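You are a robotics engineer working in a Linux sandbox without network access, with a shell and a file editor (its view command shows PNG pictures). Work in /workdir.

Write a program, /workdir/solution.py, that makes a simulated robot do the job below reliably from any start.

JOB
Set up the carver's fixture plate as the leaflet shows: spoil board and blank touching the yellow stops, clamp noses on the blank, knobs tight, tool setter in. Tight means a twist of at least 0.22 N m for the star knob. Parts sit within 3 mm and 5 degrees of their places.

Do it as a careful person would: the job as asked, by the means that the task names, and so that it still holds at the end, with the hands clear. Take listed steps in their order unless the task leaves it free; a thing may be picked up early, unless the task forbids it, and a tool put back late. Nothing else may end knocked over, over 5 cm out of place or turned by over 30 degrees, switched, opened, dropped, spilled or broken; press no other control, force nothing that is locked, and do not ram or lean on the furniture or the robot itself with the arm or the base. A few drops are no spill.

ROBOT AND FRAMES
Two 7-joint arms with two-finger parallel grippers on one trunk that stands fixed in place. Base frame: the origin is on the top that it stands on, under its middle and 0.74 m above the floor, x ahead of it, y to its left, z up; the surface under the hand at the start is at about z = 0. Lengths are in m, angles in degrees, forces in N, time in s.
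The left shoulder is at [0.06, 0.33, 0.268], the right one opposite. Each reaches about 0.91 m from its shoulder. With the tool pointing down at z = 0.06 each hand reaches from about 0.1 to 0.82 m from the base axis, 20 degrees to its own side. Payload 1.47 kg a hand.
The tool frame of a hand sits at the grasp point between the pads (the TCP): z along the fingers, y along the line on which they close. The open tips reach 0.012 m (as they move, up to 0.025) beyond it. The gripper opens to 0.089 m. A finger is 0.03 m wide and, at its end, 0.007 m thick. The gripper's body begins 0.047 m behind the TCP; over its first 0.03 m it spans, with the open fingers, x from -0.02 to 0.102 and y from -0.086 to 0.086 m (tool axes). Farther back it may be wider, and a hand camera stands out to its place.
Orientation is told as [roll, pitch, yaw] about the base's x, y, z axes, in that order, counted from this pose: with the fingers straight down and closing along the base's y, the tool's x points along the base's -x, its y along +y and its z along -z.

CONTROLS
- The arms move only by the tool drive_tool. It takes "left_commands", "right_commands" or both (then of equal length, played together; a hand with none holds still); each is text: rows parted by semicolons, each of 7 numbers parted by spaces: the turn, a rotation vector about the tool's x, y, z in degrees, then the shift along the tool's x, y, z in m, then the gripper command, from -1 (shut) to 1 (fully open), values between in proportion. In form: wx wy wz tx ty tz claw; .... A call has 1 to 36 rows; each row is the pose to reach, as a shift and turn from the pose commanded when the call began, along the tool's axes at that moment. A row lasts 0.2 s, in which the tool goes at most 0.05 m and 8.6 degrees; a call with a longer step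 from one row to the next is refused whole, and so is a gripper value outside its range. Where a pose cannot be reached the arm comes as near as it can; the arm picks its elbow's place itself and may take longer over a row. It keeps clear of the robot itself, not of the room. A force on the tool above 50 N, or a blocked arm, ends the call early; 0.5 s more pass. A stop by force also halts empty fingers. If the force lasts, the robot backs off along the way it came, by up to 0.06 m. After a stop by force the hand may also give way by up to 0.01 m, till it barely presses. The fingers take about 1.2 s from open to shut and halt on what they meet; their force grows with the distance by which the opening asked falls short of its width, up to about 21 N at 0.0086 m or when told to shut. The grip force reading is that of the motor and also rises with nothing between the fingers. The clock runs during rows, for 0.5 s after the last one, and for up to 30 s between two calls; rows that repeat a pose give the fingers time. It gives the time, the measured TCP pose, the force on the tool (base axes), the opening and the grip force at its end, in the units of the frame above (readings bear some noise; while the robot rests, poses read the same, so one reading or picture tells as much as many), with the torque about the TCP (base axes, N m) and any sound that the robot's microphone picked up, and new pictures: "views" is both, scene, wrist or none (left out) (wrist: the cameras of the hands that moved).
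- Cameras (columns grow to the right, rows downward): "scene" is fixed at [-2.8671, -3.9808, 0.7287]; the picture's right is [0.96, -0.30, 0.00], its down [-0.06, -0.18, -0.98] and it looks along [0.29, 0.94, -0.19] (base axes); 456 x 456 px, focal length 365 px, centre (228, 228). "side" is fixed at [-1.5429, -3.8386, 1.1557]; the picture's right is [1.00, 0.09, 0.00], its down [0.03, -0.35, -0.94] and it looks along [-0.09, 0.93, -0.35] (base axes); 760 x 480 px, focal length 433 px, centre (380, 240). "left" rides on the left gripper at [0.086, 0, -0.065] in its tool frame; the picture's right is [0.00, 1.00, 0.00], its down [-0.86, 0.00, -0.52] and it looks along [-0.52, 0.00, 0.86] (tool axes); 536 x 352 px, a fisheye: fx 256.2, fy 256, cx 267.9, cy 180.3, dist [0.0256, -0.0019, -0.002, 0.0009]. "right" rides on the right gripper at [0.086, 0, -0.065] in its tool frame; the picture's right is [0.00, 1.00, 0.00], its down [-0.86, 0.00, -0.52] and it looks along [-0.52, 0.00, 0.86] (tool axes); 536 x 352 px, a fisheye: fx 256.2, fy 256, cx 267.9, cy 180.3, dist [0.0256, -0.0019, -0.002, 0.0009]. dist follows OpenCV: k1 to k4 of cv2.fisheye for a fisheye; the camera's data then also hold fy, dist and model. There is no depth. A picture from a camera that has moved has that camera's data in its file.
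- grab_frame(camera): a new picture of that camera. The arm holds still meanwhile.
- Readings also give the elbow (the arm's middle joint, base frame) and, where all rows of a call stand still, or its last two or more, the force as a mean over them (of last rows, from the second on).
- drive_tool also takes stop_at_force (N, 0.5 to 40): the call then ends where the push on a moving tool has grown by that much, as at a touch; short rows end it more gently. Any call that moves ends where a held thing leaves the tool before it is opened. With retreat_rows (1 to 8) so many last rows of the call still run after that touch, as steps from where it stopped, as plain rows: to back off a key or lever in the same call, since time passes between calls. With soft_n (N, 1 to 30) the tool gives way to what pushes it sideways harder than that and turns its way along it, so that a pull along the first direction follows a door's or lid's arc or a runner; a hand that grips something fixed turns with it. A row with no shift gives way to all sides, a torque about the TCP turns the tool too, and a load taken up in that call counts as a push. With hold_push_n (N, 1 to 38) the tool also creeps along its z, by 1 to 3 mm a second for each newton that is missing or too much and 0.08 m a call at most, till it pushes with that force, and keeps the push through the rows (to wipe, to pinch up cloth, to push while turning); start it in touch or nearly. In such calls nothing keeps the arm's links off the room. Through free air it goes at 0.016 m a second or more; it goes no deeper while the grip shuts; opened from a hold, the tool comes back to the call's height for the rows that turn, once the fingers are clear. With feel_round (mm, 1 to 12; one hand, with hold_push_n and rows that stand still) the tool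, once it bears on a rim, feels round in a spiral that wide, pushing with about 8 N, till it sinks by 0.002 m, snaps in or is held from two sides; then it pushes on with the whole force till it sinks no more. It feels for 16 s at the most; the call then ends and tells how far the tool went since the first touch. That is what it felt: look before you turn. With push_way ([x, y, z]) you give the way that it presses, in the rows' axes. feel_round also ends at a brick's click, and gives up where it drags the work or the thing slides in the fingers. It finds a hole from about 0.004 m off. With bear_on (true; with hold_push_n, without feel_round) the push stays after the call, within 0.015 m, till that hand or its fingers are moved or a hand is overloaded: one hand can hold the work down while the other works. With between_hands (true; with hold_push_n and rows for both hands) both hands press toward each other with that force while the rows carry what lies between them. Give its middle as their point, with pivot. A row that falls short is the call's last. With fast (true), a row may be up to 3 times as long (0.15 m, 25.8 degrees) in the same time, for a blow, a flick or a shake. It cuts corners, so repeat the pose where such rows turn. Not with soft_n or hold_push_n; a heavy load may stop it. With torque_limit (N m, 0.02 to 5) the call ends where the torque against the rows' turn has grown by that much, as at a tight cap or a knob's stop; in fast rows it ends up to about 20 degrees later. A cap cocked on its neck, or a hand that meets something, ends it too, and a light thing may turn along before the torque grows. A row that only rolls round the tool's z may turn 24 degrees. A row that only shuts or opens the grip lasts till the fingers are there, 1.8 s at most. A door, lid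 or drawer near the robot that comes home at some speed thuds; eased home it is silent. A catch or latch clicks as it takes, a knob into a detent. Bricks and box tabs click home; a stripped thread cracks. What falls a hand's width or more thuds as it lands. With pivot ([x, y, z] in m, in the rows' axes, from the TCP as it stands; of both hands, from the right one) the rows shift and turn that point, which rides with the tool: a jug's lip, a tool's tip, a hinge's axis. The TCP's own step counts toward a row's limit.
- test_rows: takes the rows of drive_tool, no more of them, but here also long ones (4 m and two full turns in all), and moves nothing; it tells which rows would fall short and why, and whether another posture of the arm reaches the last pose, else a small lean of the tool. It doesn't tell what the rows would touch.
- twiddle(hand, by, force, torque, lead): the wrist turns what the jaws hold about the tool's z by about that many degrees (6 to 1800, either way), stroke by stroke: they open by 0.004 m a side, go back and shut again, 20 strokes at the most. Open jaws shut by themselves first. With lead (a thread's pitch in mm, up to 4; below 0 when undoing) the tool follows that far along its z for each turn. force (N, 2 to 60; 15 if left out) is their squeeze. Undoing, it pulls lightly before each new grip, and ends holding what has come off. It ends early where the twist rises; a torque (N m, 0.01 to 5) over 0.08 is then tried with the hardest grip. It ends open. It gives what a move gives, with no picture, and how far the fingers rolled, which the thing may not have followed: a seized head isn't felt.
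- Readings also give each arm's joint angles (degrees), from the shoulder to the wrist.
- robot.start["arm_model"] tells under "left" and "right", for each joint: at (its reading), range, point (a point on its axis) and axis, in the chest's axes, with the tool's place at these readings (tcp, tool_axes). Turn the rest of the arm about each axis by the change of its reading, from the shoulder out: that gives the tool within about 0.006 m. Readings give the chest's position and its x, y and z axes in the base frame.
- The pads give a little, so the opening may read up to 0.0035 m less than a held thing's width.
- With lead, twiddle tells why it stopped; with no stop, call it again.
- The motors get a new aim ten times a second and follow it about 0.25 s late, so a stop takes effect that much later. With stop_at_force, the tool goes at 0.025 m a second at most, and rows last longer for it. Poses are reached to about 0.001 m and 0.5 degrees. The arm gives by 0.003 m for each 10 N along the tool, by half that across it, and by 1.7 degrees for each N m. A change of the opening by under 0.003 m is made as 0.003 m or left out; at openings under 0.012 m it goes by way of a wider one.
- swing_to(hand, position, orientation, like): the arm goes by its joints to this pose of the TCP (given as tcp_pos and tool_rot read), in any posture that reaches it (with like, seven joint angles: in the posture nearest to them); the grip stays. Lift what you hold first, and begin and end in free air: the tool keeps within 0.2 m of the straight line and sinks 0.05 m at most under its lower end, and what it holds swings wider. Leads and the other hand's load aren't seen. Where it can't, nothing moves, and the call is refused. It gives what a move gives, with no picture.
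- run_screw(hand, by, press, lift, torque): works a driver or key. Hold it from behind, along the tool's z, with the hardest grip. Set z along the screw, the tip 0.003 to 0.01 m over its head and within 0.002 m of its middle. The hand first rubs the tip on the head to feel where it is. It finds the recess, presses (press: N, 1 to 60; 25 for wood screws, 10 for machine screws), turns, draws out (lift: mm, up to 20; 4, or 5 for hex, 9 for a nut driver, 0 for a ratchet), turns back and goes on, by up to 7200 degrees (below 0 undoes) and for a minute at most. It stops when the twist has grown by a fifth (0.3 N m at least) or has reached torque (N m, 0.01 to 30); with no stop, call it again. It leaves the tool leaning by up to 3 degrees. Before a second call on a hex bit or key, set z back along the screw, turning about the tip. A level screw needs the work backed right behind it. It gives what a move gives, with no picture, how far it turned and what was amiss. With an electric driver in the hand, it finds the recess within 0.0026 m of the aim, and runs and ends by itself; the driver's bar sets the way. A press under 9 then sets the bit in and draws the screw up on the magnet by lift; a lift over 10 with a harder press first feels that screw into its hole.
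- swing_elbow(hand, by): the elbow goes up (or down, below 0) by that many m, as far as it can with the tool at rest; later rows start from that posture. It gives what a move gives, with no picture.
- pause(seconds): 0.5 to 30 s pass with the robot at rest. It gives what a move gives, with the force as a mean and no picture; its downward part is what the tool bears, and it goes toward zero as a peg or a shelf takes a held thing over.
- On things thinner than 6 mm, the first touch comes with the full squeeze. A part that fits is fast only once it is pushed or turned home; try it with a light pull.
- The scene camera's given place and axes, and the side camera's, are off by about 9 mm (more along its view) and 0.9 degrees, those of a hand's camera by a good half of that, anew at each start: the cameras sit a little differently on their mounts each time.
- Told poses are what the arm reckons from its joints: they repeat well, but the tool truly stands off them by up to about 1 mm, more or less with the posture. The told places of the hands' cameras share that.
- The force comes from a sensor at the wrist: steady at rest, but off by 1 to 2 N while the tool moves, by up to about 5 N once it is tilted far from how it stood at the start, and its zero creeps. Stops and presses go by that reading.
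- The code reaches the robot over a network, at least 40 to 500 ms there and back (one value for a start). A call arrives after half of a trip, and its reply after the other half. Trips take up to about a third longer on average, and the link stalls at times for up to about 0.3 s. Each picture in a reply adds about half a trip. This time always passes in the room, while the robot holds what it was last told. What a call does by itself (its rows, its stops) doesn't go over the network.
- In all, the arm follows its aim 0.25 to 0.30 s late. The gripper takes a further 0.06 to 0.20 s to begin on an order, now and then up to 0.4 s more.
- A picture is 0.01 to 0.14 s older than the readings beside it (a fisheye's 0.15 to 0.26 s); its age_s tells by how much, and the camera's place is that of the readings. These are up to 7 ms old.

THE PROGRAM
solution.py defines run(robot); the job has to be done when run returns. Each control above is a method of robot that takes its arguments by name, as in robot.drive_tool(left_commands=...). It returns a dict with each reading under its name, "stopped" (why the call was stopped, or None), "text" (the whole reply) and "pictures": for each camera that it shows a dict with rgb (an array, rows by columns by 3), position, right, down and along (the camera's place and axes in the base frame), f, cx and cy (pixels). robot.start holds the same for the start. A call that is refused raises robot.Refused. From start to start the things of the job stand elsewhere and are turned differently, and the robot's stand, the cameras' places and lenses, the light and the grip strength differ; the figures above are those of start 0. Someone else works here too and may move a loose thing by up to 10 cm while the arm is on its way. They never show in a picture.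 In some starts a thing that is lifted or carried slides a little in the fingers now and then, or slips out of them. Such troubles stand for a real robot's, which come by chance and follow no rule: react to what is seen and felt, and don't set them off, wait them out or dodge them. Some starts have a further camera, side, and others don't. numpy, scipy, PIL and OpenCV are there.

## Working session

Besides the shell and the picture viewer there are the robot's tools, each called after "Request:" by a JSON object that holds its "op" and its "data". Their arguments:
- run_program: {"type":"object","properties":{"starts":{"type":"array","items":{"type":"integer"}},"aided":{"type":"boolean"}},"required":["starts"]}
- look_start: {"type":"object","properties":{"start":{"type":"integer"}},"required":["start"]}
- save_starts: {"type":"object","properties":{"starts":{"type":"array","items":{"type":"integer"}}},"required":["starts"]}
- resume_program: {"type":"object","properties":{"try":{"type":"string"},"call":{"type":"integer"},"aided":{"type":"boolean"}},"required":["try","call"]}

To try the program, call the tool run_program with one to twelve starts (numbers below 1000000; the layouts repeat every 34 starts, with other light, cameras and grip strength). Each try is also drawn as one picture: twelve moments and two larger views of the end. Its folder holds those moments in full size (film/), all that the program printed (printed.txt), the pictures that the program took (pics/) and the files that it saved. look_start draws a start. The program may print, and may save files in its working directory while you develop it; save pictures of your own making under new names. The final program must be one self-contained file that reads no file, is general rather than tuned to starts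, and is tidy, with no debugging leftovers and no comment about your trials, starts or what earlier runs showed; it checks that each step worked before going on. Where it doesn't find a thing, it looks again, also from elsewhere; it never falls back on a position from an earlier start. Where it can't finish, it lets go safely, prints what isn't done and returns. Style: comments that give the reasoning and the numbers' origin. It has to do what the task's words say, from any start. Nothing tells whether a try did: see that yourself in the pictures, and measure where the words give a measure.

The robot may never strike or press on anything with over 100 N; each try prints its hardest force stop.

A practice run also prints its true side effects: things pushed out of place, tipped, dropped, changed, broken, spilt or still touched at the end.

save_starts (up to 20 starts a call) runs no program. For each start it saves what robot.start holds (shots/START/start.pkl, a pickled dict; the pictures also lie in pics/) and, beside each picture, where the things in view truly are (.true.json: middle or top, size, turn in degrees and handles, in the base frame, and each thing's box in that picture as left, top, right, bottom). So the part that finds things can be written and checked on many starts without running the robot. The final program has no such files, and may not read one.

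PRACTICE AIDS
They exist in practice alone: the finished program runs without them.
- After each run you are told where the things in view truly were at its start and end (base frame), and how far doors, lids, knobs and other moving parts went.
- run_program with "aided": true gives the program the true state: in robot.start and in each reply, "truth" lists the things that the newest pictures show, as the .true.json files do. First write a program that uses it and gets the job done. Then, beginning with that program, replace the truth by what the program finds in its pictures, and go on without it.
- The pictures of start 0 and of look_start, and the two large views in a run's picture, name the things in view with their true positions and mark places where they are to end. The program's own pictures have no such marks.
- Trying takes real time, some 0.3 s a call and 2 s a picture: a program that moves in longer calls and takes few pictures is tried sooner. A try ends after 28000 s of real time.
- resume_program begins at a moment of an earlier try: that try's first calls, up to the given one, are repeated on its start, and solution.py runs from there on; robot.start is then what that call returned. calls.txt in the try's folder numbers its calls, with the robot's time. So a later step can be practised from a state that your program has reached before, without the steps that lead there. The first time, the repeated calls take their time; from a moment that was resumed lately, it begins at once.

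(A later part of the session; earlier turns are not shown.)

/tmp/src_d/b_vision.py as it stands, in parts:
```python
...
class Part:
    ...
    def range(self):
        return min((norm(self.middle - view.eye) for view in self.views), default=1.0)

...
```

View /workdir/v/e.png

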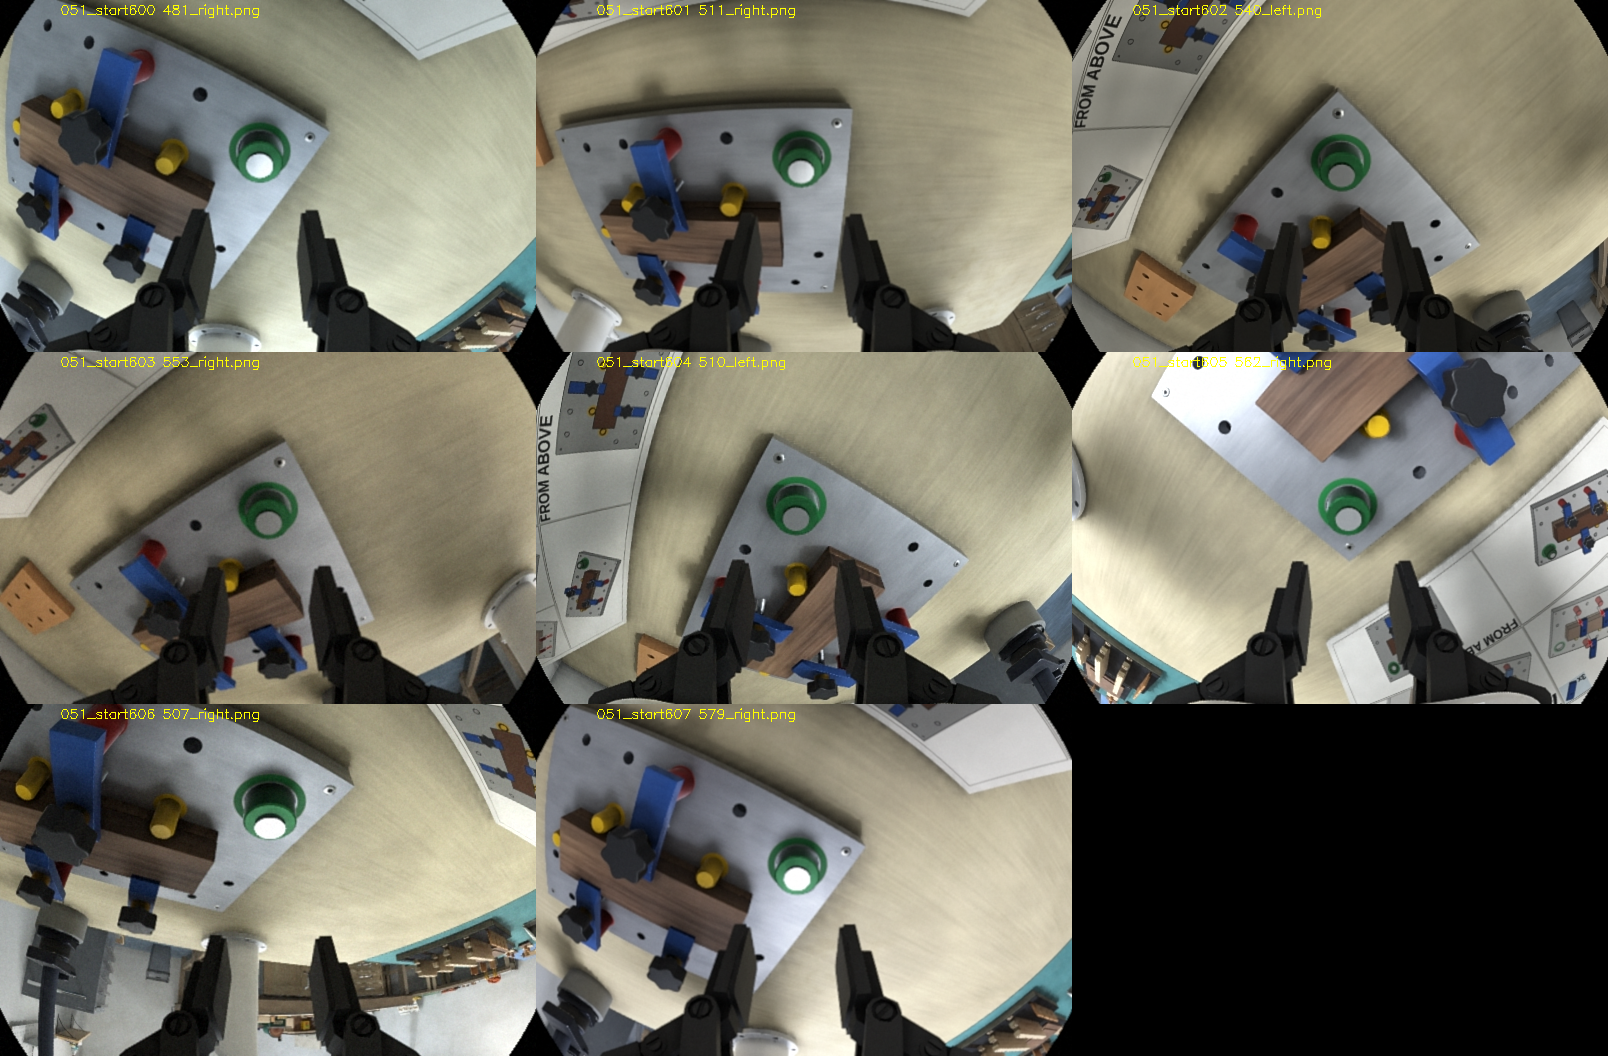

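```bash
cd /workdir && export OMP_NUM_THREADS=1 && cat > seq.py <<'EOF'
import sys,glob,cv2,numpy as np,os
run,a,b=sys.argv[1],int(sys.argv[2]),int(sys.argv[3])
ps=[p for p in sorted(glob.glob(f'runs/{run}/pics/*.png'),key=lambda p:int(os.path.basename(p).split('_')[0])) if a<=int(os.path.basename(p).split('_')[0])<=b]
ims=[]
for p in ps:
    i=cv2.resize(cv2.imread(p),(402,264));cv2.putText(i,os.path.basename(p),(50,14),0,.45,(0,255,255),1);ims.append(i)
while len(ims)%4: ims.append(np.zeros_like(ims[0]))
cv2.imwrite('v/p.png',np.vstack([np.hstack(ims[k:k+4]) for k in range(0,len(ims),4)]))
EOF
python3 seq.py 051_start607 485 565
```

```text
(no output)
```

View /workdir/v/p.png

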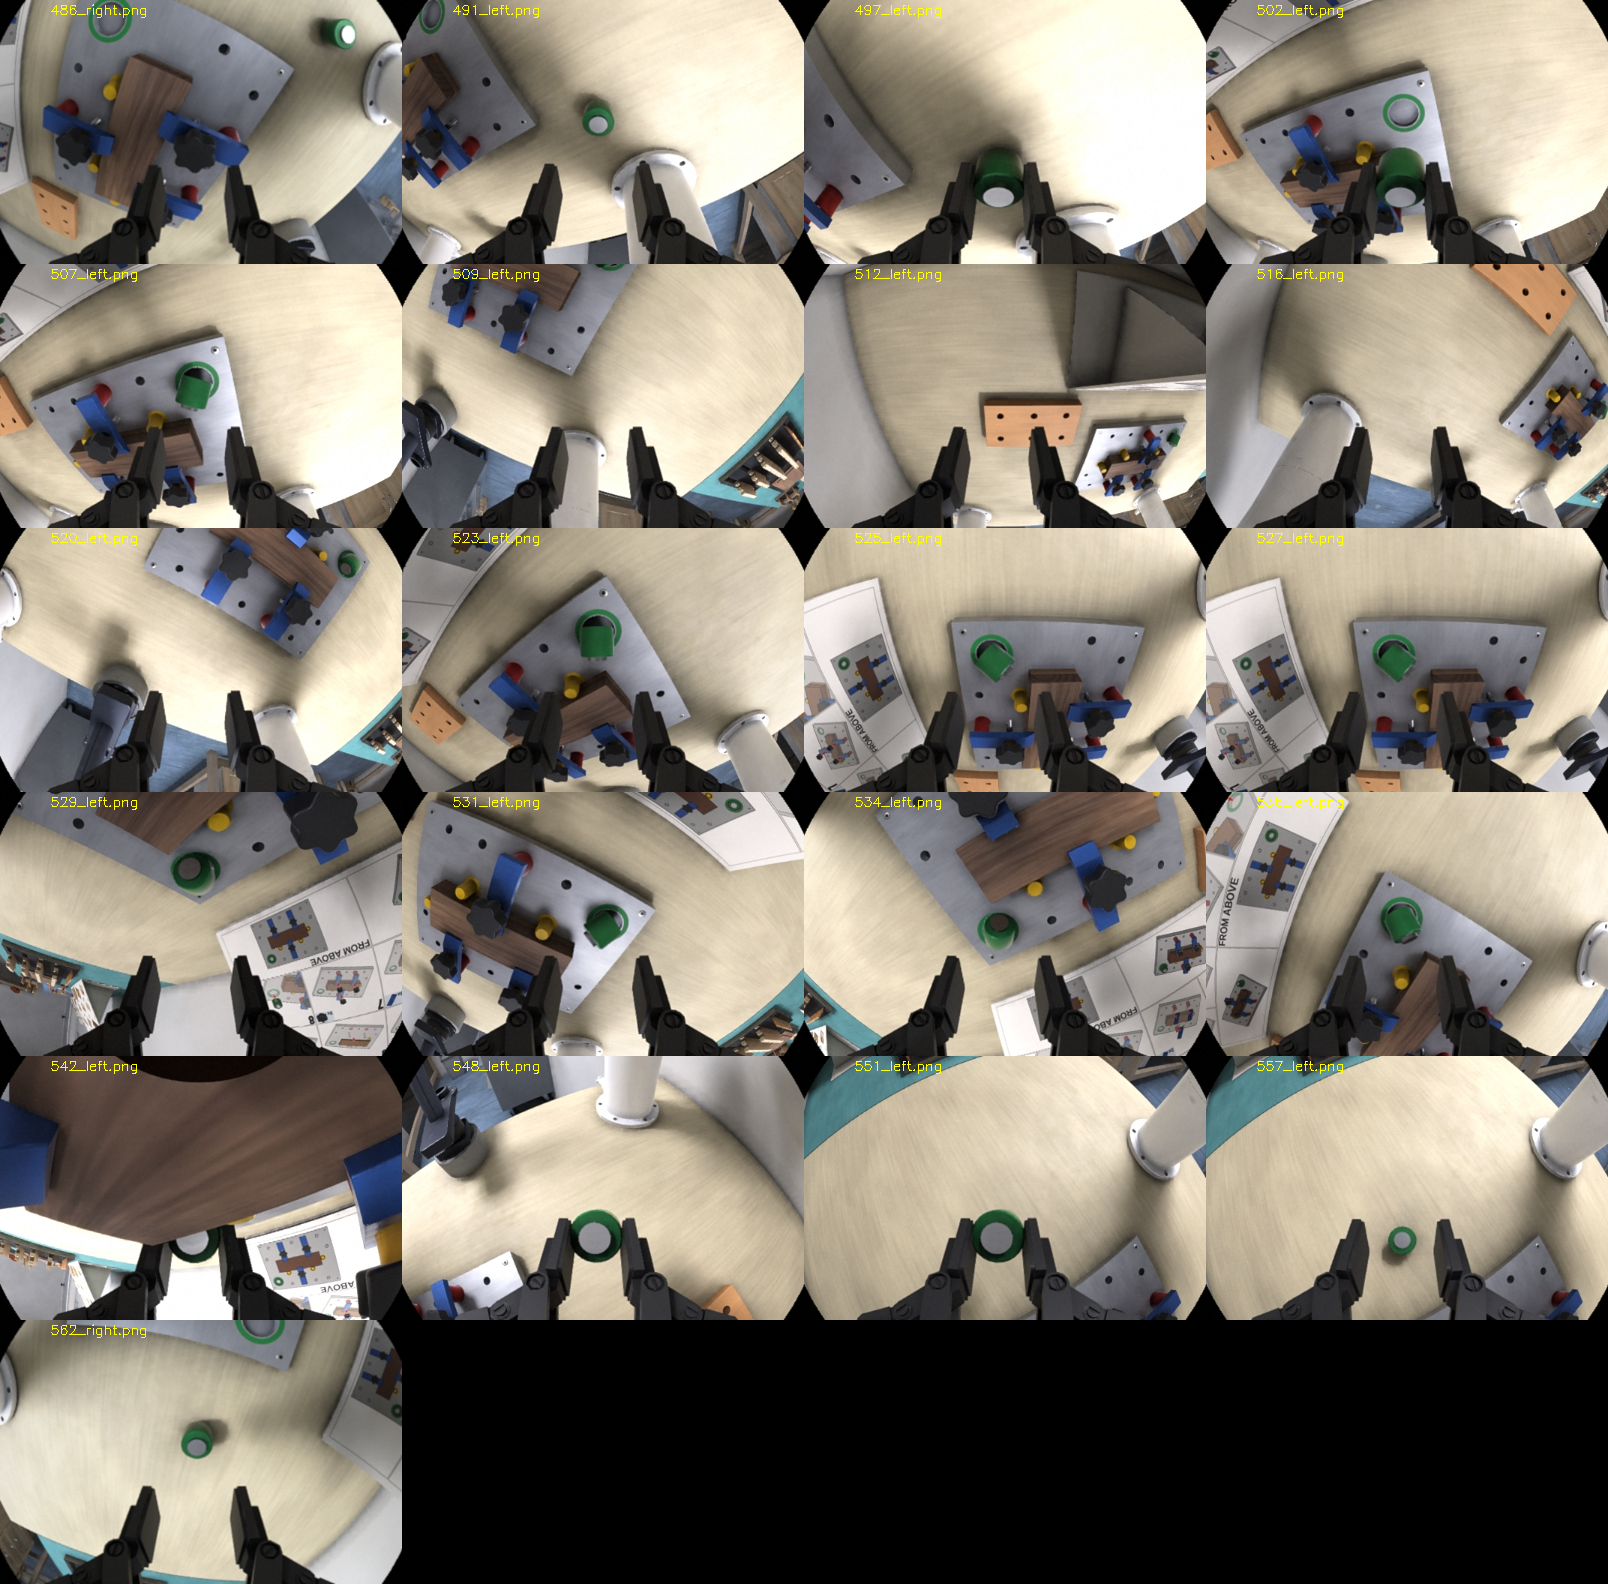

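Request:
{"op": "run_program", "data": {"starts": [608,609,610,611,612,613]}}

```text
start 608: the program ran to its end; ended at 1429 s after 472 calls; force stops 0; side effects: none; picture: runs/052_start608/film.png
truly, at the start (base frame, m): yellow stop middle [0.572, 0.292, 0.018], turned -116.0 degrees; red heel post middle [0.253, 0.332, 0.021], turned -126.0 degrees; blue strap clamp middle [0.479, -0.393, 0.005], turned -51.0 degrees; yellow stop middle [0.289, 0.159, 0.018], turned -55.0 degrees; red heel post middle [0.46, -0.067, 0.021], turned -29.0 degrees; blue strap clamp middle [0.345, -0.218, 0.005], turned 78.0 degrees; yellow stop middle [0.457, 0.01, 0.018], turned 126.0 degrees; red heel post middle [0.538, 0.28, 0.011], turned 92.0 degrees; blue strap clamp middle [0.494, -0.142, 0.005], turned 179.0 degrees; spoil board middle [0.178, 0.187, 0.005], turned -96.0 degrees; thick carving blank middle [0.346, 0.273, 0.009], turned -91.0 degrees; green tool setter middle [0.161, 0.01, 0.016], turned -59.0 degrees; star knob middle [0.497, -0.306, 0.012], turned -25.0 degrees; star knob middle [0.337, -0.31, 0.012], turned -59.0 degrees; star knob middle [0.357, -0.377, 0.012], turned 111.0 degrees; drilled post block middle [0.448, 0.28, 0.01], turned -88.0 degrees
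truly, at the end (base frame, m): yellow stop middle [0.333, 0.097, 0.023], turned -159.0 degrees; red heel post middle [0.421, -0.002, 0.026], turned -137.0 degrees; blue strap clamp middle [0.275, 0.046, 0.051], turned -90.0 degrees; yellow stop middle [0.37, 0.049, 0.023], turned -104.0 degrees; red heel post middle [0.245, 0.046, 0.026], turned -24.0 degrees; blue strap clamp middle [0.393, -0.002, 0.051], turned 90.0 degrees; yellow stop middle [0.37, -0.052, 0.023], turned 100.0 degrees; red heel post middle [0.245, -0.05, 0.026], turned 153.0 degrees; blue strap clamp middle [0.273, -0.05, 0.051], turned -90.0 degrees; spoil board middle [0.334, -0.002, 0.023], turned 90.0 degrees; thick carving blank middle [0.334, -0.002, 0.037], turned -90.0 degrees; green tool setter middle [0.404, -0.11, 0.026], turned -67.0 degrees; star knob middle [0.383, -0.002, 0.067], turned 107.0 degrees; star knob middle [0.283, 0.046, 0.067], turned 48.0 degrees; star knob middle [0.283, -0.05, 0.067], turned -78.0 degrees
blank: the fingers met something beside it.
The fixture is set up.

start 609: the program ran to its end; ended at 1444 s after 463 calls; force stops 0; side effects: none; picture: runs/052_start609/film.png
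truly, at the start (base frame, m): yellow stop middle [0.619, 0.387, 0.018], turned -58.0 degrees; red heel post middle [0.44, 0.355, 0.021], turned 79.0 degrees; blue strap clamp middle [0.155, 0.237, 0.005], turned -180.0 degrees; yellow stop middle [0.619, 0.476, 0.018], turned -62.0 degrees; red heel post middle [0.546, 0.442, 0.011], turned -86.0 degrees; blue strap clamp middle [0.103, -0.003, 0.005], turned 75.0 degrees; yellow stop middle [0.612, 0.521, 0.018], turned 117.0 degrees; red heel post middle [0.377, 0.355, 0.021], turned -14.0 degrees; blue strap clamp middle [0.428, -0.183, 0.005], turned 134.0 degrees; spoil board middle [0.154, 0.464, 0.005], turned -102.0 degrees; thick carving blank middle [0.314, 0.491, 0.009], turned -70.0 degrees; green tool setter middle [0.315, -0.027, 0.016], turned 67.0 degrees; star knob middle [0.141, -0.098, 0.012], turned 133.0 degrees; star knob middle [0.404, -0.004, 0.012], turned -114.0 degrees; star knob middle [0.196, -0.016, 0.012], turned 49.0 degrees; drilled post block middle [0.453, 0.473, 0.01], turned -90.0 degrees
truly, at the end (base frame, m): yellow stop middle [0.37, 0.148, 0.023], turned -164.0 degrees; red heel post middle [0.421, 0.198, 0.026], turned 154.0 degrees; blue strap clamp middle [0.392, 0.198, 0.051], turned 90.0 degrees; yellow stop middle [0.37, 0.248, 0.023], turned -57.0 degrees; red heel post middle [0.245, 0.15, 0.026], turned -52.0 degrees; blue strap clamp middle [0.274, 0.15, 0.051], turned -90.0 degrees; red heel post middle [0.245, 0.246, 0.026], turned -3.0 degrees; blue strap clamp middle [0.275, 0.246, 0.051], turned -90.0 degrees; spoil board middle [0.334, 0.199, 0.023], turned -90.0 degrees; thick carving blank middle [0.334, 0.198, 0.037], turned -90.0 degrees; green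 tool setter middle [0.403, 0.09, 0.026], turned 109.0 degrees; star knob middle [0.283, 0.246, 0.067], turned -73.0 degrees; star knob middle [0.283, 0.15, 0.067], turned 9.0 degrees; star knob middle [0.383, 0.198, 0.067], turned -150.0 degrees
The fixture is set up.

start 610: the program ran to its end; ended at 1441 s after 506 calls; force stops 0; side effects: none; picture: runs/052_start610/film.png
truly, at the start (base frame, m): yellow stop middle [0.229, 0.551, 0.018], turned 10.0 degrees; red heel post middle [0.532, 0.613, 0.021], turned 158.0 degrees; blue strap clamp middle [0.224, -0.289, 0.005], turned -13.0 degrees; yellow stop middle [0.178, 0.544, 0.018], turned 7.0 degrees; red heel post middle [0.48, 0.365, 0.011], turned -2.0 degrees; yellow stop middle [0.569, 0.538, 0.018], turned -57.0 degrees; red heel post middle [0.177, 0.329, 0.011], turned -100.0 degrees; blue strap clamp middle [0.412, -0.023, 0.005], turned 9.0 degrees; spoil board middle [0.184, 0.464, 0.005], turned -179.0 degrees; thick carving blank middle [0.333, 0.463, 0.009], turned -95.0 degrees; green tool setter middle [0.252, -0.092, 0.016], turned -50.0 degrees; star knob middle [0.179, 0.092, 0.012], turned 74.0 degrees; star knob middle [0.317, -0.115, 0.012], turned 75.0 degrees; leaflet middle [0.622, 0.168, 0.133], turned -90.0 degrees
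truly, at the end (base frame, m): yellow stop middle [0.37, 0.249, 0.023], turned -79.0 degrees; red heel post middle [0.421, 0.198, 0.026], turned 21.0 degrees; blue strap clamp middle [0.274, 0.15, 0.051], turned -91.0 degrees; yellow stop middle [0.37, 0.149, 0.023], turned -41.0 degrees; red heel post middle [0.245, 0.246, 0.026], turned 127.0 degrees; blue strap clamp middle [0.393, 0.199, 0.051], turned 90.0 degrees; red heel post middle [0.245, 0.15, 0.026], turned 145.0 degrees; blue strap clamp middle [0.273, 0.246, 0.051], turned -90.0 degrees; spoil board middle [0.334, 0.199, 0.023], turned -90.0 degrees; thick carving blank middle [0.334, 0.199, 0.037], turned -90.0 degrees; green tool setter middle [0.403, 0.09, 0.026], turned 32.0 degrees; star knob middle [0.383, 0.198, 0.067], turned -56.0 degrees; star knob middle [0.283, 0.15, 0.067], turned -155.0 degrees; star knob middle [0.283, 0.246, 0.067], turned 178.0 degrees
red heel post: the fingers did not close on it.
The fixture is set up.

start 611: the program ran to its end; ended at 1402 s after 426 calls; force stops 0; side effects: none; picture: runs/052_start611/film.png
truly, at the start (base frame, m): yellow stop middle [0.563, 0.42, 0.018], turned 31.0 degrees; red heel post middle [0.321, 0.536, 0.021], turned 82.0 degrees; blue strap clamp middle [0.201, -0.126, 0.005], turned -1.0 degrees; yellow stop middle [0.536, 0.365, 0.008], turned -94.0 degrees; red heel post middle [0.365, 0.517, 0.021], turned -172.0 degrees; blue strap clamp middle [0.17, -0.02, 0.005], turned 127.0 degrees; yellow stop middle [0.498, 0.247, 0.018], turned -126.0 degrees; red heel post middle [0.259, 0.306, 0.021], turned -90.0 degrees; blue strap clamp middle [0.161, 0.158, 0.005], turned 164.0 degrees; spoil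 board middle [0.206, 0.403, 0.005], turned 170.0 degrees; thick carving blank middle [0.349, 0.398, 0.009], turned -92.0 degrees; green tool setter middle [0.356, -0.135, 0.016], turned -84.0 degrees; star knob middle [0.2, -0.269, 0.012], turned 4.0 degrees; star knob middle [0.486, 0.165, 0.012], turned 73.0 degrees; star knob middle [0.282, -0.103, 0.012], turned -34.0 degrees; leaflet middle [0.627, 0.068, 0.133], turned -90.0 degrees
truly, at the end (base frame, m): yellow stop middle [0.37, 0.148, 0.023], turned -56.0 degrees; blue strap clamp middle [0.273, 0.05, 0.051], turned -90.0 degrees; yellow stop middle [0.37, 0.048, 0.023], turned 120.0 degrees; red heel post middle [0.421, 0.098, 0.026], turned -171.0 degrees; blue strap clamp middle [0.273, 0.146, 0.051], turned -90.0 degrees; red heel post middle [0.245, 0.05, 0.026], turned -84.0 degrees; blue strap clamp middle [0.393, 0.099, 0.051], turned 90.0 degrees; spoil board middle [0.334, 0.099, 0.023], turned -90.0 degrees; thick carving blank middle [0.334, 0.099, 0.037], turned 90.0 degrees; green tool setter middle [0.403, -0.01, 0.026], turned -98.0 degrees; star knob middle [0.283, 0.05, 0.067], turned 68.0 degrees; star knob middle [0.383, 0.098, 0.067], turned 169.0 degrees; star knob middle [0.283, 0.146, 0.067], turned 123.0 degrees
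strap clamp: the fingers did not close on it.
The fixture is set up.

start 612: the program ran to its end; ended at 1501 s after 510 calls; force stops 0; side effects: none; picture: runs/052_start612/film.png
truly, at the start (base frame, m): yellow stop middle [0.533, 0.228, 0.008], turned -79.0 degrees; red heel post middle [0.614, 0.264, 0.021], turned 148.0 degrees; blue strap clamp middle [0.474, -0.451, 0.005], turned -41.0 degrees; yellow stop middle [0.325, 0.307, 0.018], turned 171.0 degrees; red heel post middle [0.186, -0.003, 0.011], turned 91.0 degrees; blue strap clamp middle [0.34, -0.363, 0.005], turned 128.0 degrees; yellow stop middle [0.629, 0.112, 0.018], turned 94.0 degrees; red heel post middle [0.445, 0.329, 0.021], turned 36.0 degrees; blue strap clamp middle [0.16, -0.243, 0.005], turned 8.0 degrees; spoil board middle [0.095, 0.149, 0.005], turned 168.0 degrees; thick carving blank middle [0.346, 0.154, 0.009], turned -84.0 degrees; green tool setter middle [0.168, -0.48, 0.016], turned 41.0 degrees; star knob middle [0.363, -0.462, 0.012], turned 110.0 degrees; star knob middle [0.417, -0.549, 0.012], turned 112.0 degrees; star knob middle [0.175, -0.375, 0.012], turned -22.0 degrees; leaflet middle [0.581, -0.148, 0.133], turned -91.0 degrees
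truly, at the end (base frame, m): blue strap clamp middle [0.275, -0.15, 0.051], turned -90.0 degrees; yellow stop middle [0.333, -0.003, 0.023], turned -91.0 degrees; red heel post middle [0.245, -0.15, 0.026], turned -73.0 degrees; blue strap clamp middle [0.273, -0.054, 0.051], turned -90.0 degrees; yellow stop middle [0.37, -0.051, 0.023], turned -56.0 degrees; red heel post middle [0.245, -0.054, 0.026], turned -35.0 degrees; blue strap clamp middle [0.393, -0.102, 0.051], turned 90.0 degrees; spoil board middle [0.334, -0.102, 0.023], turned -90.0 degrees; thick carving blank middle [0.334, -0.102, 0.037], turned -90.0 degrees; green tool setter middle [0.403, -0.21, 0.026], turned 159.0 degrees; star knob middle [0.283, -0.054, 0.067], turned -50.0 degrees; star knob middle [0.383, -0.102, 0.067], turned -45.0 degrees; star knob middle [0.283, -0.15, 0.067], turned 99.0 degrees
red heel post: the fingers did not close on it.
The fixture is set up.

start 613: the program ran to its end; ended at 1337 s after 466 calls; force stops 0; side effects: none; picture: runs/052_start613/film.png
truly, at the start (base frame, m): yellow stop middle [0.196, 0.233, 0.008], turned 89.0 degrees; red heel post middle [0.521, 0.29, 0.021], turned -87.0 degrees; blue strap clamp middle [0.346, -0.371, 0.005], turned -26.0 degrees; yellow stop middle [0.456, 0.158, 0.018], turned -63.0 degrees; red heel post middle [0.081, 0.175, 0.021], turned 96.0 degrees; blue strap clamp middle [0.13, -0.034, 0.005], turned -20.0 degrees; yellow stop middle [0.495, 0.149, 0.018], turned -52.0 degrees; red heel post middle [0.472, 0.003, 0.021], turned -142.0 degrees; blue strap clamp middle [0.448, -0.235, 0.005], turned 148.0 degrees; spoil board middle [0.27, 0.275, 0.005], turned -90.0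 degrees; thick carving blank middle [0.356, 0.272, 0.009], turned -92.0 degrees; green tool setter middle [0.517, -0.429, 0.016], turned 91.0 degrees; star knob middle [0.474, -0.079, 0.012], turned 124.0 degrees; star knob middle [0.359, -0.25, 0.012], turned 33.0 degrees; star knob middle [0.161, -0.295, 0.012], turned 38.0 degrees; leaflet middle [0.626, -0.028, 0.133], turned -88.0 degrees
truly, at the end (base frame, m): yellow stop middle [0.37, -0.052, 0.023], turned -79.0 degrees; red heel post middle [0.421, -0.002, 0.026], turned -102.0 degrees; blue strap clamp middle [0.274, -0.05, 0.051], turned -90.0 degrees; yellow stop middle [0.37, 0.048, 0.023], turned -38.0 degrees; red heel post middle [0.245, 0.046, 0.026], turned 169.0 degrees; blue strap clamp middle [0.391, -0.002, 0.051], turned 90.0 degrees; yellow stop middle [0.333, 0.097, 0.023], turned -56.0 degrees; red heel post middle [0.245, -0.05, 0.026], turned 159.0 degrees; blue strap clamp middle [0.274, 0.046, 0.051], turned -91.0 degrees; spoil board middle [0.334, -0.001, 0.023], turned -90.0 degrees; thick carving blank middle [0.334, -0.002, 0.037], turned -90.0 degrees; green tool setter middle [0.403, -0.11, 0.026], turned 93.0 degrees; star knob middle [0.283, 0.046, 0.067], turned -153.0 degrees; star knob middle [0.383, -0.002, 0.067], turned 168.0 degrees; star knob middle [0.283, -0.05, 0.067], turned 87.0 degrees
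spoil board: the fingers met something beside it.
star knob: there is no room to set it down as it is held.
The fixture is set up.
```

Request:
{"op": "run_program", "data": {"starts": [614,615,616,617,618,619]}}

```text
start 614: the program ran to its end; ended at 1423 s after 459 calls; force stops 0; side effects: none; picture: runs/053_start614/film.png
truly, at the start (base frame, m): yellow stop middle [0.306, 0.445, 0.018], turned -7.0 degrees; red heel post middle [0.428, 0.669, 0.021], turned 43.0 degrees; blue strap clamp middle [0.397, -0.202, 0.005], turned -23.0 degrees; yellow stop middle [0.451, 0.188, 0.018], turned 10.0 degrees; red heel post middle [0.186, 0.298, 0.021], turned 8.0 degrees; blue strap clamp middle [0.433, -0.036, 0.005], turned -11.0 degrees; yellow stop middle [0.295, 0.356, 0.008], turned 57.0 degrees; red heel post middle [0.465, 0.104, 0.021], turned 45.0 degrees; blue strap clamp middle [0.226, -0.16, 0.005], turned -116.0 degrees; spoil board middle [0.155, 0.507, 0.005], turned -144.0 degrees; thick carving blank middle [0.359, 0.464, 0.009], turned -91.0 degrees; green tool setter middle [0.076, 0.072, 0.016], turned -144.0 degrees; star knob middle [0.229, 0.021, 0.012], turned -157.0 degrees; star knob middle [0.16, 0.179, 0.012], turned 73.0 degrees; star knob middle [0.379, -0.286, 0.012], turned -156.0 degrees; drilled post block middle [0.453, 0.473, 0.01], turned -90.0 degrees
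truly, at the end (base frame, m): yellow stop middle [0.37, 0.249, 0.023], turned -79.0 degrees; red heel post middle [0.421, 0.198, 0.026], turned -21.0 degrees; blue strap clamp middle [0.274, 0.15, 0.051], turned -91.0 degrees; yellow stop middle [0.333, 0.297, 0.023], turned 5.0 degrees; red heel post middle [0.244, 0.246, 0.026], turned -101.0 degrees; blue strap clamp middle [0.274, 0.246, 0.051], turned -91.0 degrees; yellow stop middle [0.37, 0.148, 0.023], turned 133.0 degrees; red heel post middle [0.245, 0.15, 0.026], turned 60.0 degrees; blue strap clamp middle [0.392, 0.199, 0.051], turned 89.0 degrees; spoil board middle [0.334, 0.199, 0.023], turned -90.0 degrees; thick carving blank middle [0.333, 0.198, 0.037], turned 89.0 degrees; green tool setter middle [0.402, 0.09, 0.026], turned -166.0 degrees; star knob middle [0.383, 0.198, 0.067], turned -44.0 degrees; star knob middle [0.283, 0.15, 0.067], turned -123.0 degrees; star knob middle [0.283, 0.246, 0.067], turned -21.0 degrees
The fixture is set up.

start 615: the program ran to its end; ended at 1212 s after 410 calls; force stops 0; side effects: none; picture: runs/053_start615/film.png
truly, at the start (base frame, m): red heel post middle [0.523, 0.397, 0.021], turned -47.0 degrees; blue strap clamp middle [0.469, -0.391, 0.005], turned 156.0 degrees; yellow stop middle [0.411, 0.471, 0.018], turned 143.0 degrees; red heel post middle [0.257, 0.355, 0.021], turned 49.0 degrees; blue strap clamp middle [0.37, -0.266, 0.005], turned 118.0 degrees; yellow stop middle [0.201, 0.242, 0.018], turned 28.0 degrees; red heel post middle [0.513, 0.129, 0.021], turned 4.0 degrees; spoil board middle [0.258, 0.257, 0.005], turned -89.0 degrees; thick carving blank middle [0.341, 0.313, 0.009], turned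 -90.0 degrees; green tool setter middle [0.29, -0.227, 0.016], turned -86.0 degrees; star knob middle [0.334, -0.392, 0.012], turned -2.0 degrees; star knob middle [0.453, -0.258, 0.012], turned 88.0 degrees; star knob middle [0.223, -0.252, 0.012], turned -95.0 degrees; leaflet middle [0.615, -0.142, 0.133], turned -89.0 degrees; drilled post block middle [0.453, 0.273, 0.01], turned -90.0 degrees
truly, at the end (base frame, m): yellow stop middle [0.37, -0.052, 0.023], turned -14.0 degrees; red heel post middle [0.245, 0.046, 0.026], turned -175.0 degrees; blue strap clamp middle [0.274, -0.049, 0.051], turned -91.0 degrees; yellow stop middle [0.333, 0.096, 0.023], turned -115.0 degrees; red heel post middle [0.421, -0.002, 0.026], turned -6.0 degrees; blue strap clamp middle [0.393, -0.002, 0.051], turned 90.0 degrees; yellow stop middle [0.37, 0.048, 0.023], turned 11.0 degrees; blue strap clamp middle [0.274, 0.046, 0.051], turned -90.0 degrees; thick carving blank middle [0.334, -0.002, 0.037], turned -90.0 degrees; green tool setter middle [0.403, -0.11, 0.026], turned -107.0 degrees; star knob middle [0.283, 0.046, 0.067], turned 133.0 degrees; star knob middle [0.283, -0.05, 0.067], turned -110.0 degrees; star knob middle [0.383, -0.002, 0.067], turned 91.0 degrees
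The fixture is set up.

start 616: the program ran to its end; ended at 1388 s after 427 calls; force stops 0; side effects: none; picture: runs/053_start616/film.png
truly, at the start (base frame, m): yellow stop middle [0.548, 0.063, 0.018], turned -154.0 degrees; red heel post middle [0.655, 0.131, 0.021], turned 87.0 degrees; blue strap clamp middle [0.437, -0.309, 0.005], turned 57.0 degrees; yellow stop middle [0.478, -0.004, 0.018], turned -26.0 degrees; red heel post middle [0.472, -0.059, 0.021], turned -170.0 degrees; blue strap clamp middle [0.374, -0.426, 0.005], turned -168.0 degrees; yellow stop middle [0.587, 0.096, 0.018], turned -123.0 degrees; red heel post middle [0.248, 0.139, 0.021], turned -121.0 degrees; blue strap clamp middle [0.31, -0.301, 0.005], turned 118.0 degrees; spoil board middle [0.116, 0.136, 0.005], turned -128.0 degrees; thick carving blank middle [0.347, 0.173, 0.009], turned -85.0 degrees; green tool setter middle [0.21, -0.448, 0.016], turned 65.0 degrees; star knob middle [0.171, -0.033, 0.012], turned 109.0 degrees; star knob middle [0.422, -0.522, 0.012], turned 63.0 degrees; star knob middle [0.188, -0.247, 0.012], turned -52.0 degrees; drilled post block middle [0.453, 0.173, 0.01], turned -90.0 degrees
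truly, at the end (base frame, m): yellow stop middle [0.37, -0.052, 0.023], turned -169.0 degrees; red heel post middle [0.421, -0.102, 0.026], turned 29.0 degrees; blue strap clamp middle [0.274, -0.053, 0.051], turned -89.0 degrees; yellow stop middle [0.37, -0.152, 0.023], turned -56.0 degrees; red heel post middle [0.245, -0.054, 0.026], turned 138.0 degrees; blue strap clamp middle [0.273, -0.15, 0.051], turned -90.0 degrees; yellow stop middle [0.333, -0.003, 0.023], turned -54.0 degrees; red heel post middle [0.245, -0.149, 0.026], turned -115.0 degrees; blue strap clamp middle [0.392, -0.102, 0.051], turned 90.0 degrees; spoil board middle [0.334, -0.101, 0.023], turned 90.0 degrees; thick carving blank middle [0.334, -0.101, 0.037], turned -90.0 degrees; green tool setter middle [0.403, -0.21, 0.026], turned 115.0 degrees; star knob middle [0.383, -0.102, 0.067], turned -43.0 degrees; star knob middle [0.283, -0.054, 0.067], turned -90.0 degrees; star knob middle [0.283, -0.15, 0.067], turned 85.0 degrees
red heel post: it did not come up with the hand.
The fixture is set up.

start 617: the program ran to its end; ended at 1192 s after 405 calls; force stops 0; side effects: none; picture: runs/053_start617/film.png
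truly, at the start (base frame, m): yellow stop middle [0.625, 0.458, 0.018], turned 171.0 degrees; red heel post middle [0.274, 0.592, 0.021], turned 77.0 degrees; blue strap clamp middle [0.365, 0.003, 0.005], turned 139.0 degrees; yellow stop middle [0.286, 0.388, 0.018], turned -77.0 degrees; red heel post middle [0.503, 0.616, 0.021], turned -141.0 degrees; blue strap clamp middle [0.489, -0.104, 0.005], turned -52.0 degrees; yellow stop middle [0.292, 0.487, 0.018], turned -137.0 degrees; red heel post middle [0.49, 0.322, 0.021], turned -8.0 degrees; blue strap clamp middle [0.301, -0.11, 0.005], turned 40.0 degrees; spoil board middle [0.171, 0.531, 0.005], turned 109.0 degrees; thick carving blank middle [0.351, 0.451, 0.009], turned -88.0 degrees; green tool setter middle [0.485, 0.01, 0.016], turned 172.0 degrees; star knob middle [0.131, 0.059, 0.012], turned -3.0 degrees; star knob middle [0.341, -0.182, 0.012], turned -5.0 degrees; star knob middle [0.201, -0.22, 0.012], turned 7.0 degrees; leaflet middle [0.629, 0.207, 0.133], turned -89.0 degrees
truly, at the end (base frame, m): yellow stop middle [0.37, 0.248, 0.023], turned 88.0 degrees; red heel post middle [0.421, 0.198, 0.026], turned -89.0 degrees; blue strap clamp middle [0.273, 0.15, 0.051], turned -90.0 degrees; yellow stop middle [0.37, 0.148, 0.023], turned -139.0 degrees; red heel post middle [0.245, 0.246, 0.026], turned 179.0 degrees; blue strap clamp middle [0.275, 0.246, 0.051], turned -91.0 degrees; red heel post middle [0.245, 0.15, 0.026], turned 15.0 degrees; blue strap clamp middle [0.391, 0.198, 0.051], turned 90.0 degrees; spoil board middle [0.334, 0.198, 0.023], turned 90.0 degrees; thick carving blank middle [0.334, 0.198, 0.037], turned 90.0 degrees; green tool setter middle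 [0.403, 0.09, 0.026], turned 133.0 degrees; star knob middle [0.383, 0.198, 0.067], turned -177.0 degrees; star knob middle [0.283, 0.246, 0.067], turned 104.0 degrees; star knob middle [0.283, 0.15, 0.067], turned 174.0 degrees
The fixture is set up.

start 618: the program ran to its end; ended at 1368 s after 394 calls; force stops 0; side effects: none; picture: runs/053_start618/film.png
truly, at the start (base frame, m): yellow stop middle [0.174, 0.247, 0.018], turned 16.0 degrees; red heel post middle [0.476, 0.3, 0.021], turned 48.0 degrees; blue strap clamp middle [0.525, -0.173, 0.005], turned -96.0 degrees; yellow stop middle [0.532, 0.575, 0.018], turned -29.0 degrees; red heel post middle [0.61, 0.441, 0.021], turned -145.0 degrees; blue strap clamp middle [0.145, -0.034, 0.005], turned -143.0 degrees; yellow stop middle [0.225, 0.542, 0.018], turned 14.0 degrees; red heel post middle [0.265, 0.588, 0.021], turned -178.0 degrees; blue strap clamp middle [0.152, 0.055, 0.005], turned 105.0 degrees; spoil board middle [0.134, 0.511, 0.005], turned 99.0 degrees; thick carving blank middle [0.346, 0.487, 0.009], turned -90.0 degrees; green tool setter middle [0.31, -0.169, 0.016], turned -71.0 degrees; star knob middle [0.29, -0.107, 0.012], turned -9.0 degrees; star knob middle [0.277, -0.234, 0.012], turned 109.0 degrees; star knob middle [0.478, -0.241, 0.012], turned 169.0 degrees; drilled post block middle [0.453, 0.473, 0.01], turned -90.0 degrees
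truly, at the end (base frame, m): yellow stop middle [0.37, 0.149, 0.023], turned -2.0 degrees; red heel post middle [0.245, 0.15, 0.026], turned -23.0 degrees; blue strap clamp middle [0.274, 0.15, 0.051], turned -90.0 degrees; red heel post middle [0.244, 0.247, 0.026], turned 166.0 degrees; blue strap clamp middle [0.275, 0.246, 0.051], turned -90.0 degrees; yellow stop middle [0.37, 0.249, 0.023], turned -88.0 degrees; red heel post middle [0.421, 0.198, 0.026], turned 11.0 degrees; blue strap clamp middle [0.392, 0.198, 0.051], turned 90.0 degrees; spoil board middle [0.334, 0.199, 0.023], turned 90.0 degrees; thick carving blank middle [0.334, 0.199, 0.037], turned -90.0 degrees; green tool setter middle [0.403, 0.09, 0.026], turned -54.0 degrees; star knob middle [0.383, 0.198, 0.067], turned 151.0 degrees; star knob middle [0.283, 0.15, 0.067], turned -92.0 degrees; star knob middle [0.283, 0.246, 0.067], turned -76.0 degrees
star knob: the fingers did not close on it.
The fixture is set up.

start 619: the program ran to its end; ended at 1328 s after 425 calls; force stops 0; side effects: none; picture: runs/053_start619/film.png
truly, at the start (base frame, m): yellow stop middle [0.18, 0.275, 0.018], turned -3.0 degrees; red heel post middle [0.521, 0.375, 0.021], turned -147.0 degrees; blue strap clamp middle [0.327, -0.397, 0.005], turned 128.0 degrees; yellow stop middle [0.329, 0.43, 0.018], turned -92.0 degrees; red heel post middle [0.549, 0.253, 0.021], turned -101.0 degrees; blue strap clamp middle [0.157, -0.256, 0.005], turned 76.0 degrees; yellow stop middle [0.489, 0.119, 0.018], turned 89.0 degrees; red heel post middle [0.473, -0.031, 0.021], turned 60.0 degrees; blue strap clamp middle [0.187, -0.466, 0.005], turned -71.0 degrees; spoil board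 middle [0.146, 0.168, 0.005], turned 18.0 degrees; thick carving blank middle [0.358, 0.285, 0.009], turned -90.0 degrees; green tool setter middle [0.165, -0.178, 0.016], turned 31.0 degrees; star knob middle [0.454, -0.177, 0.012], turned 1.0 degrees; star knob middle [0.436, -0.273, 0.012], turned 151.0 degrees; star knob middle [0.28, -0.249, 0.012], turned -96.0 degrees; leaflet middle [0.613, -0.046, 0.133], turned -91.0 degrees
truly, at the end (base frame, m): yellow stop middle [0.37, 0.048, 0.023], turned -11.0 degrees; red heel post middle [0.421, -0.002, 0.026], turned 137.0 degrees; blue strap clamp middle [0.393, -0.002, 0.051], turned 90.0 degrees; red heel post middle [0.245, 0.046, 0.026], turned -146.0 degrees; blue strap clamp middle [0.274, -0.05, 0.051], turned -90.0 degrees; yellow stop middle [0.37, -0.052, 0.023], turned 79.0 degrees; red heel post middle [0.245, -0.05, 0.026], turned -29.0 degrees; blue strap clamp middle [0.275, 0.046, 0.051], turned -90.0 degrees; spoil board middle [0.334, -0.001, 0.023], turned 90.0 degrees; thick carving blank middle [0.334, -0.002, 0.037], turned -90.0 degrees; green tool setter middle [0.403, -0.11, 0.026], turned -30.0 degrees; star knob middle [0.283, 0.046, 0.067], turned 14.0 degrees; star knob middle [0.283, -0.05, 0.067], turned -126.0 degrees; star knob middle [0.383, -0.002, 0.067], turned 19.0 degrees
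strap clamp: the fingers did not close on it.
tool setter: it did not come up with the hand.
The fixture is set up.
```

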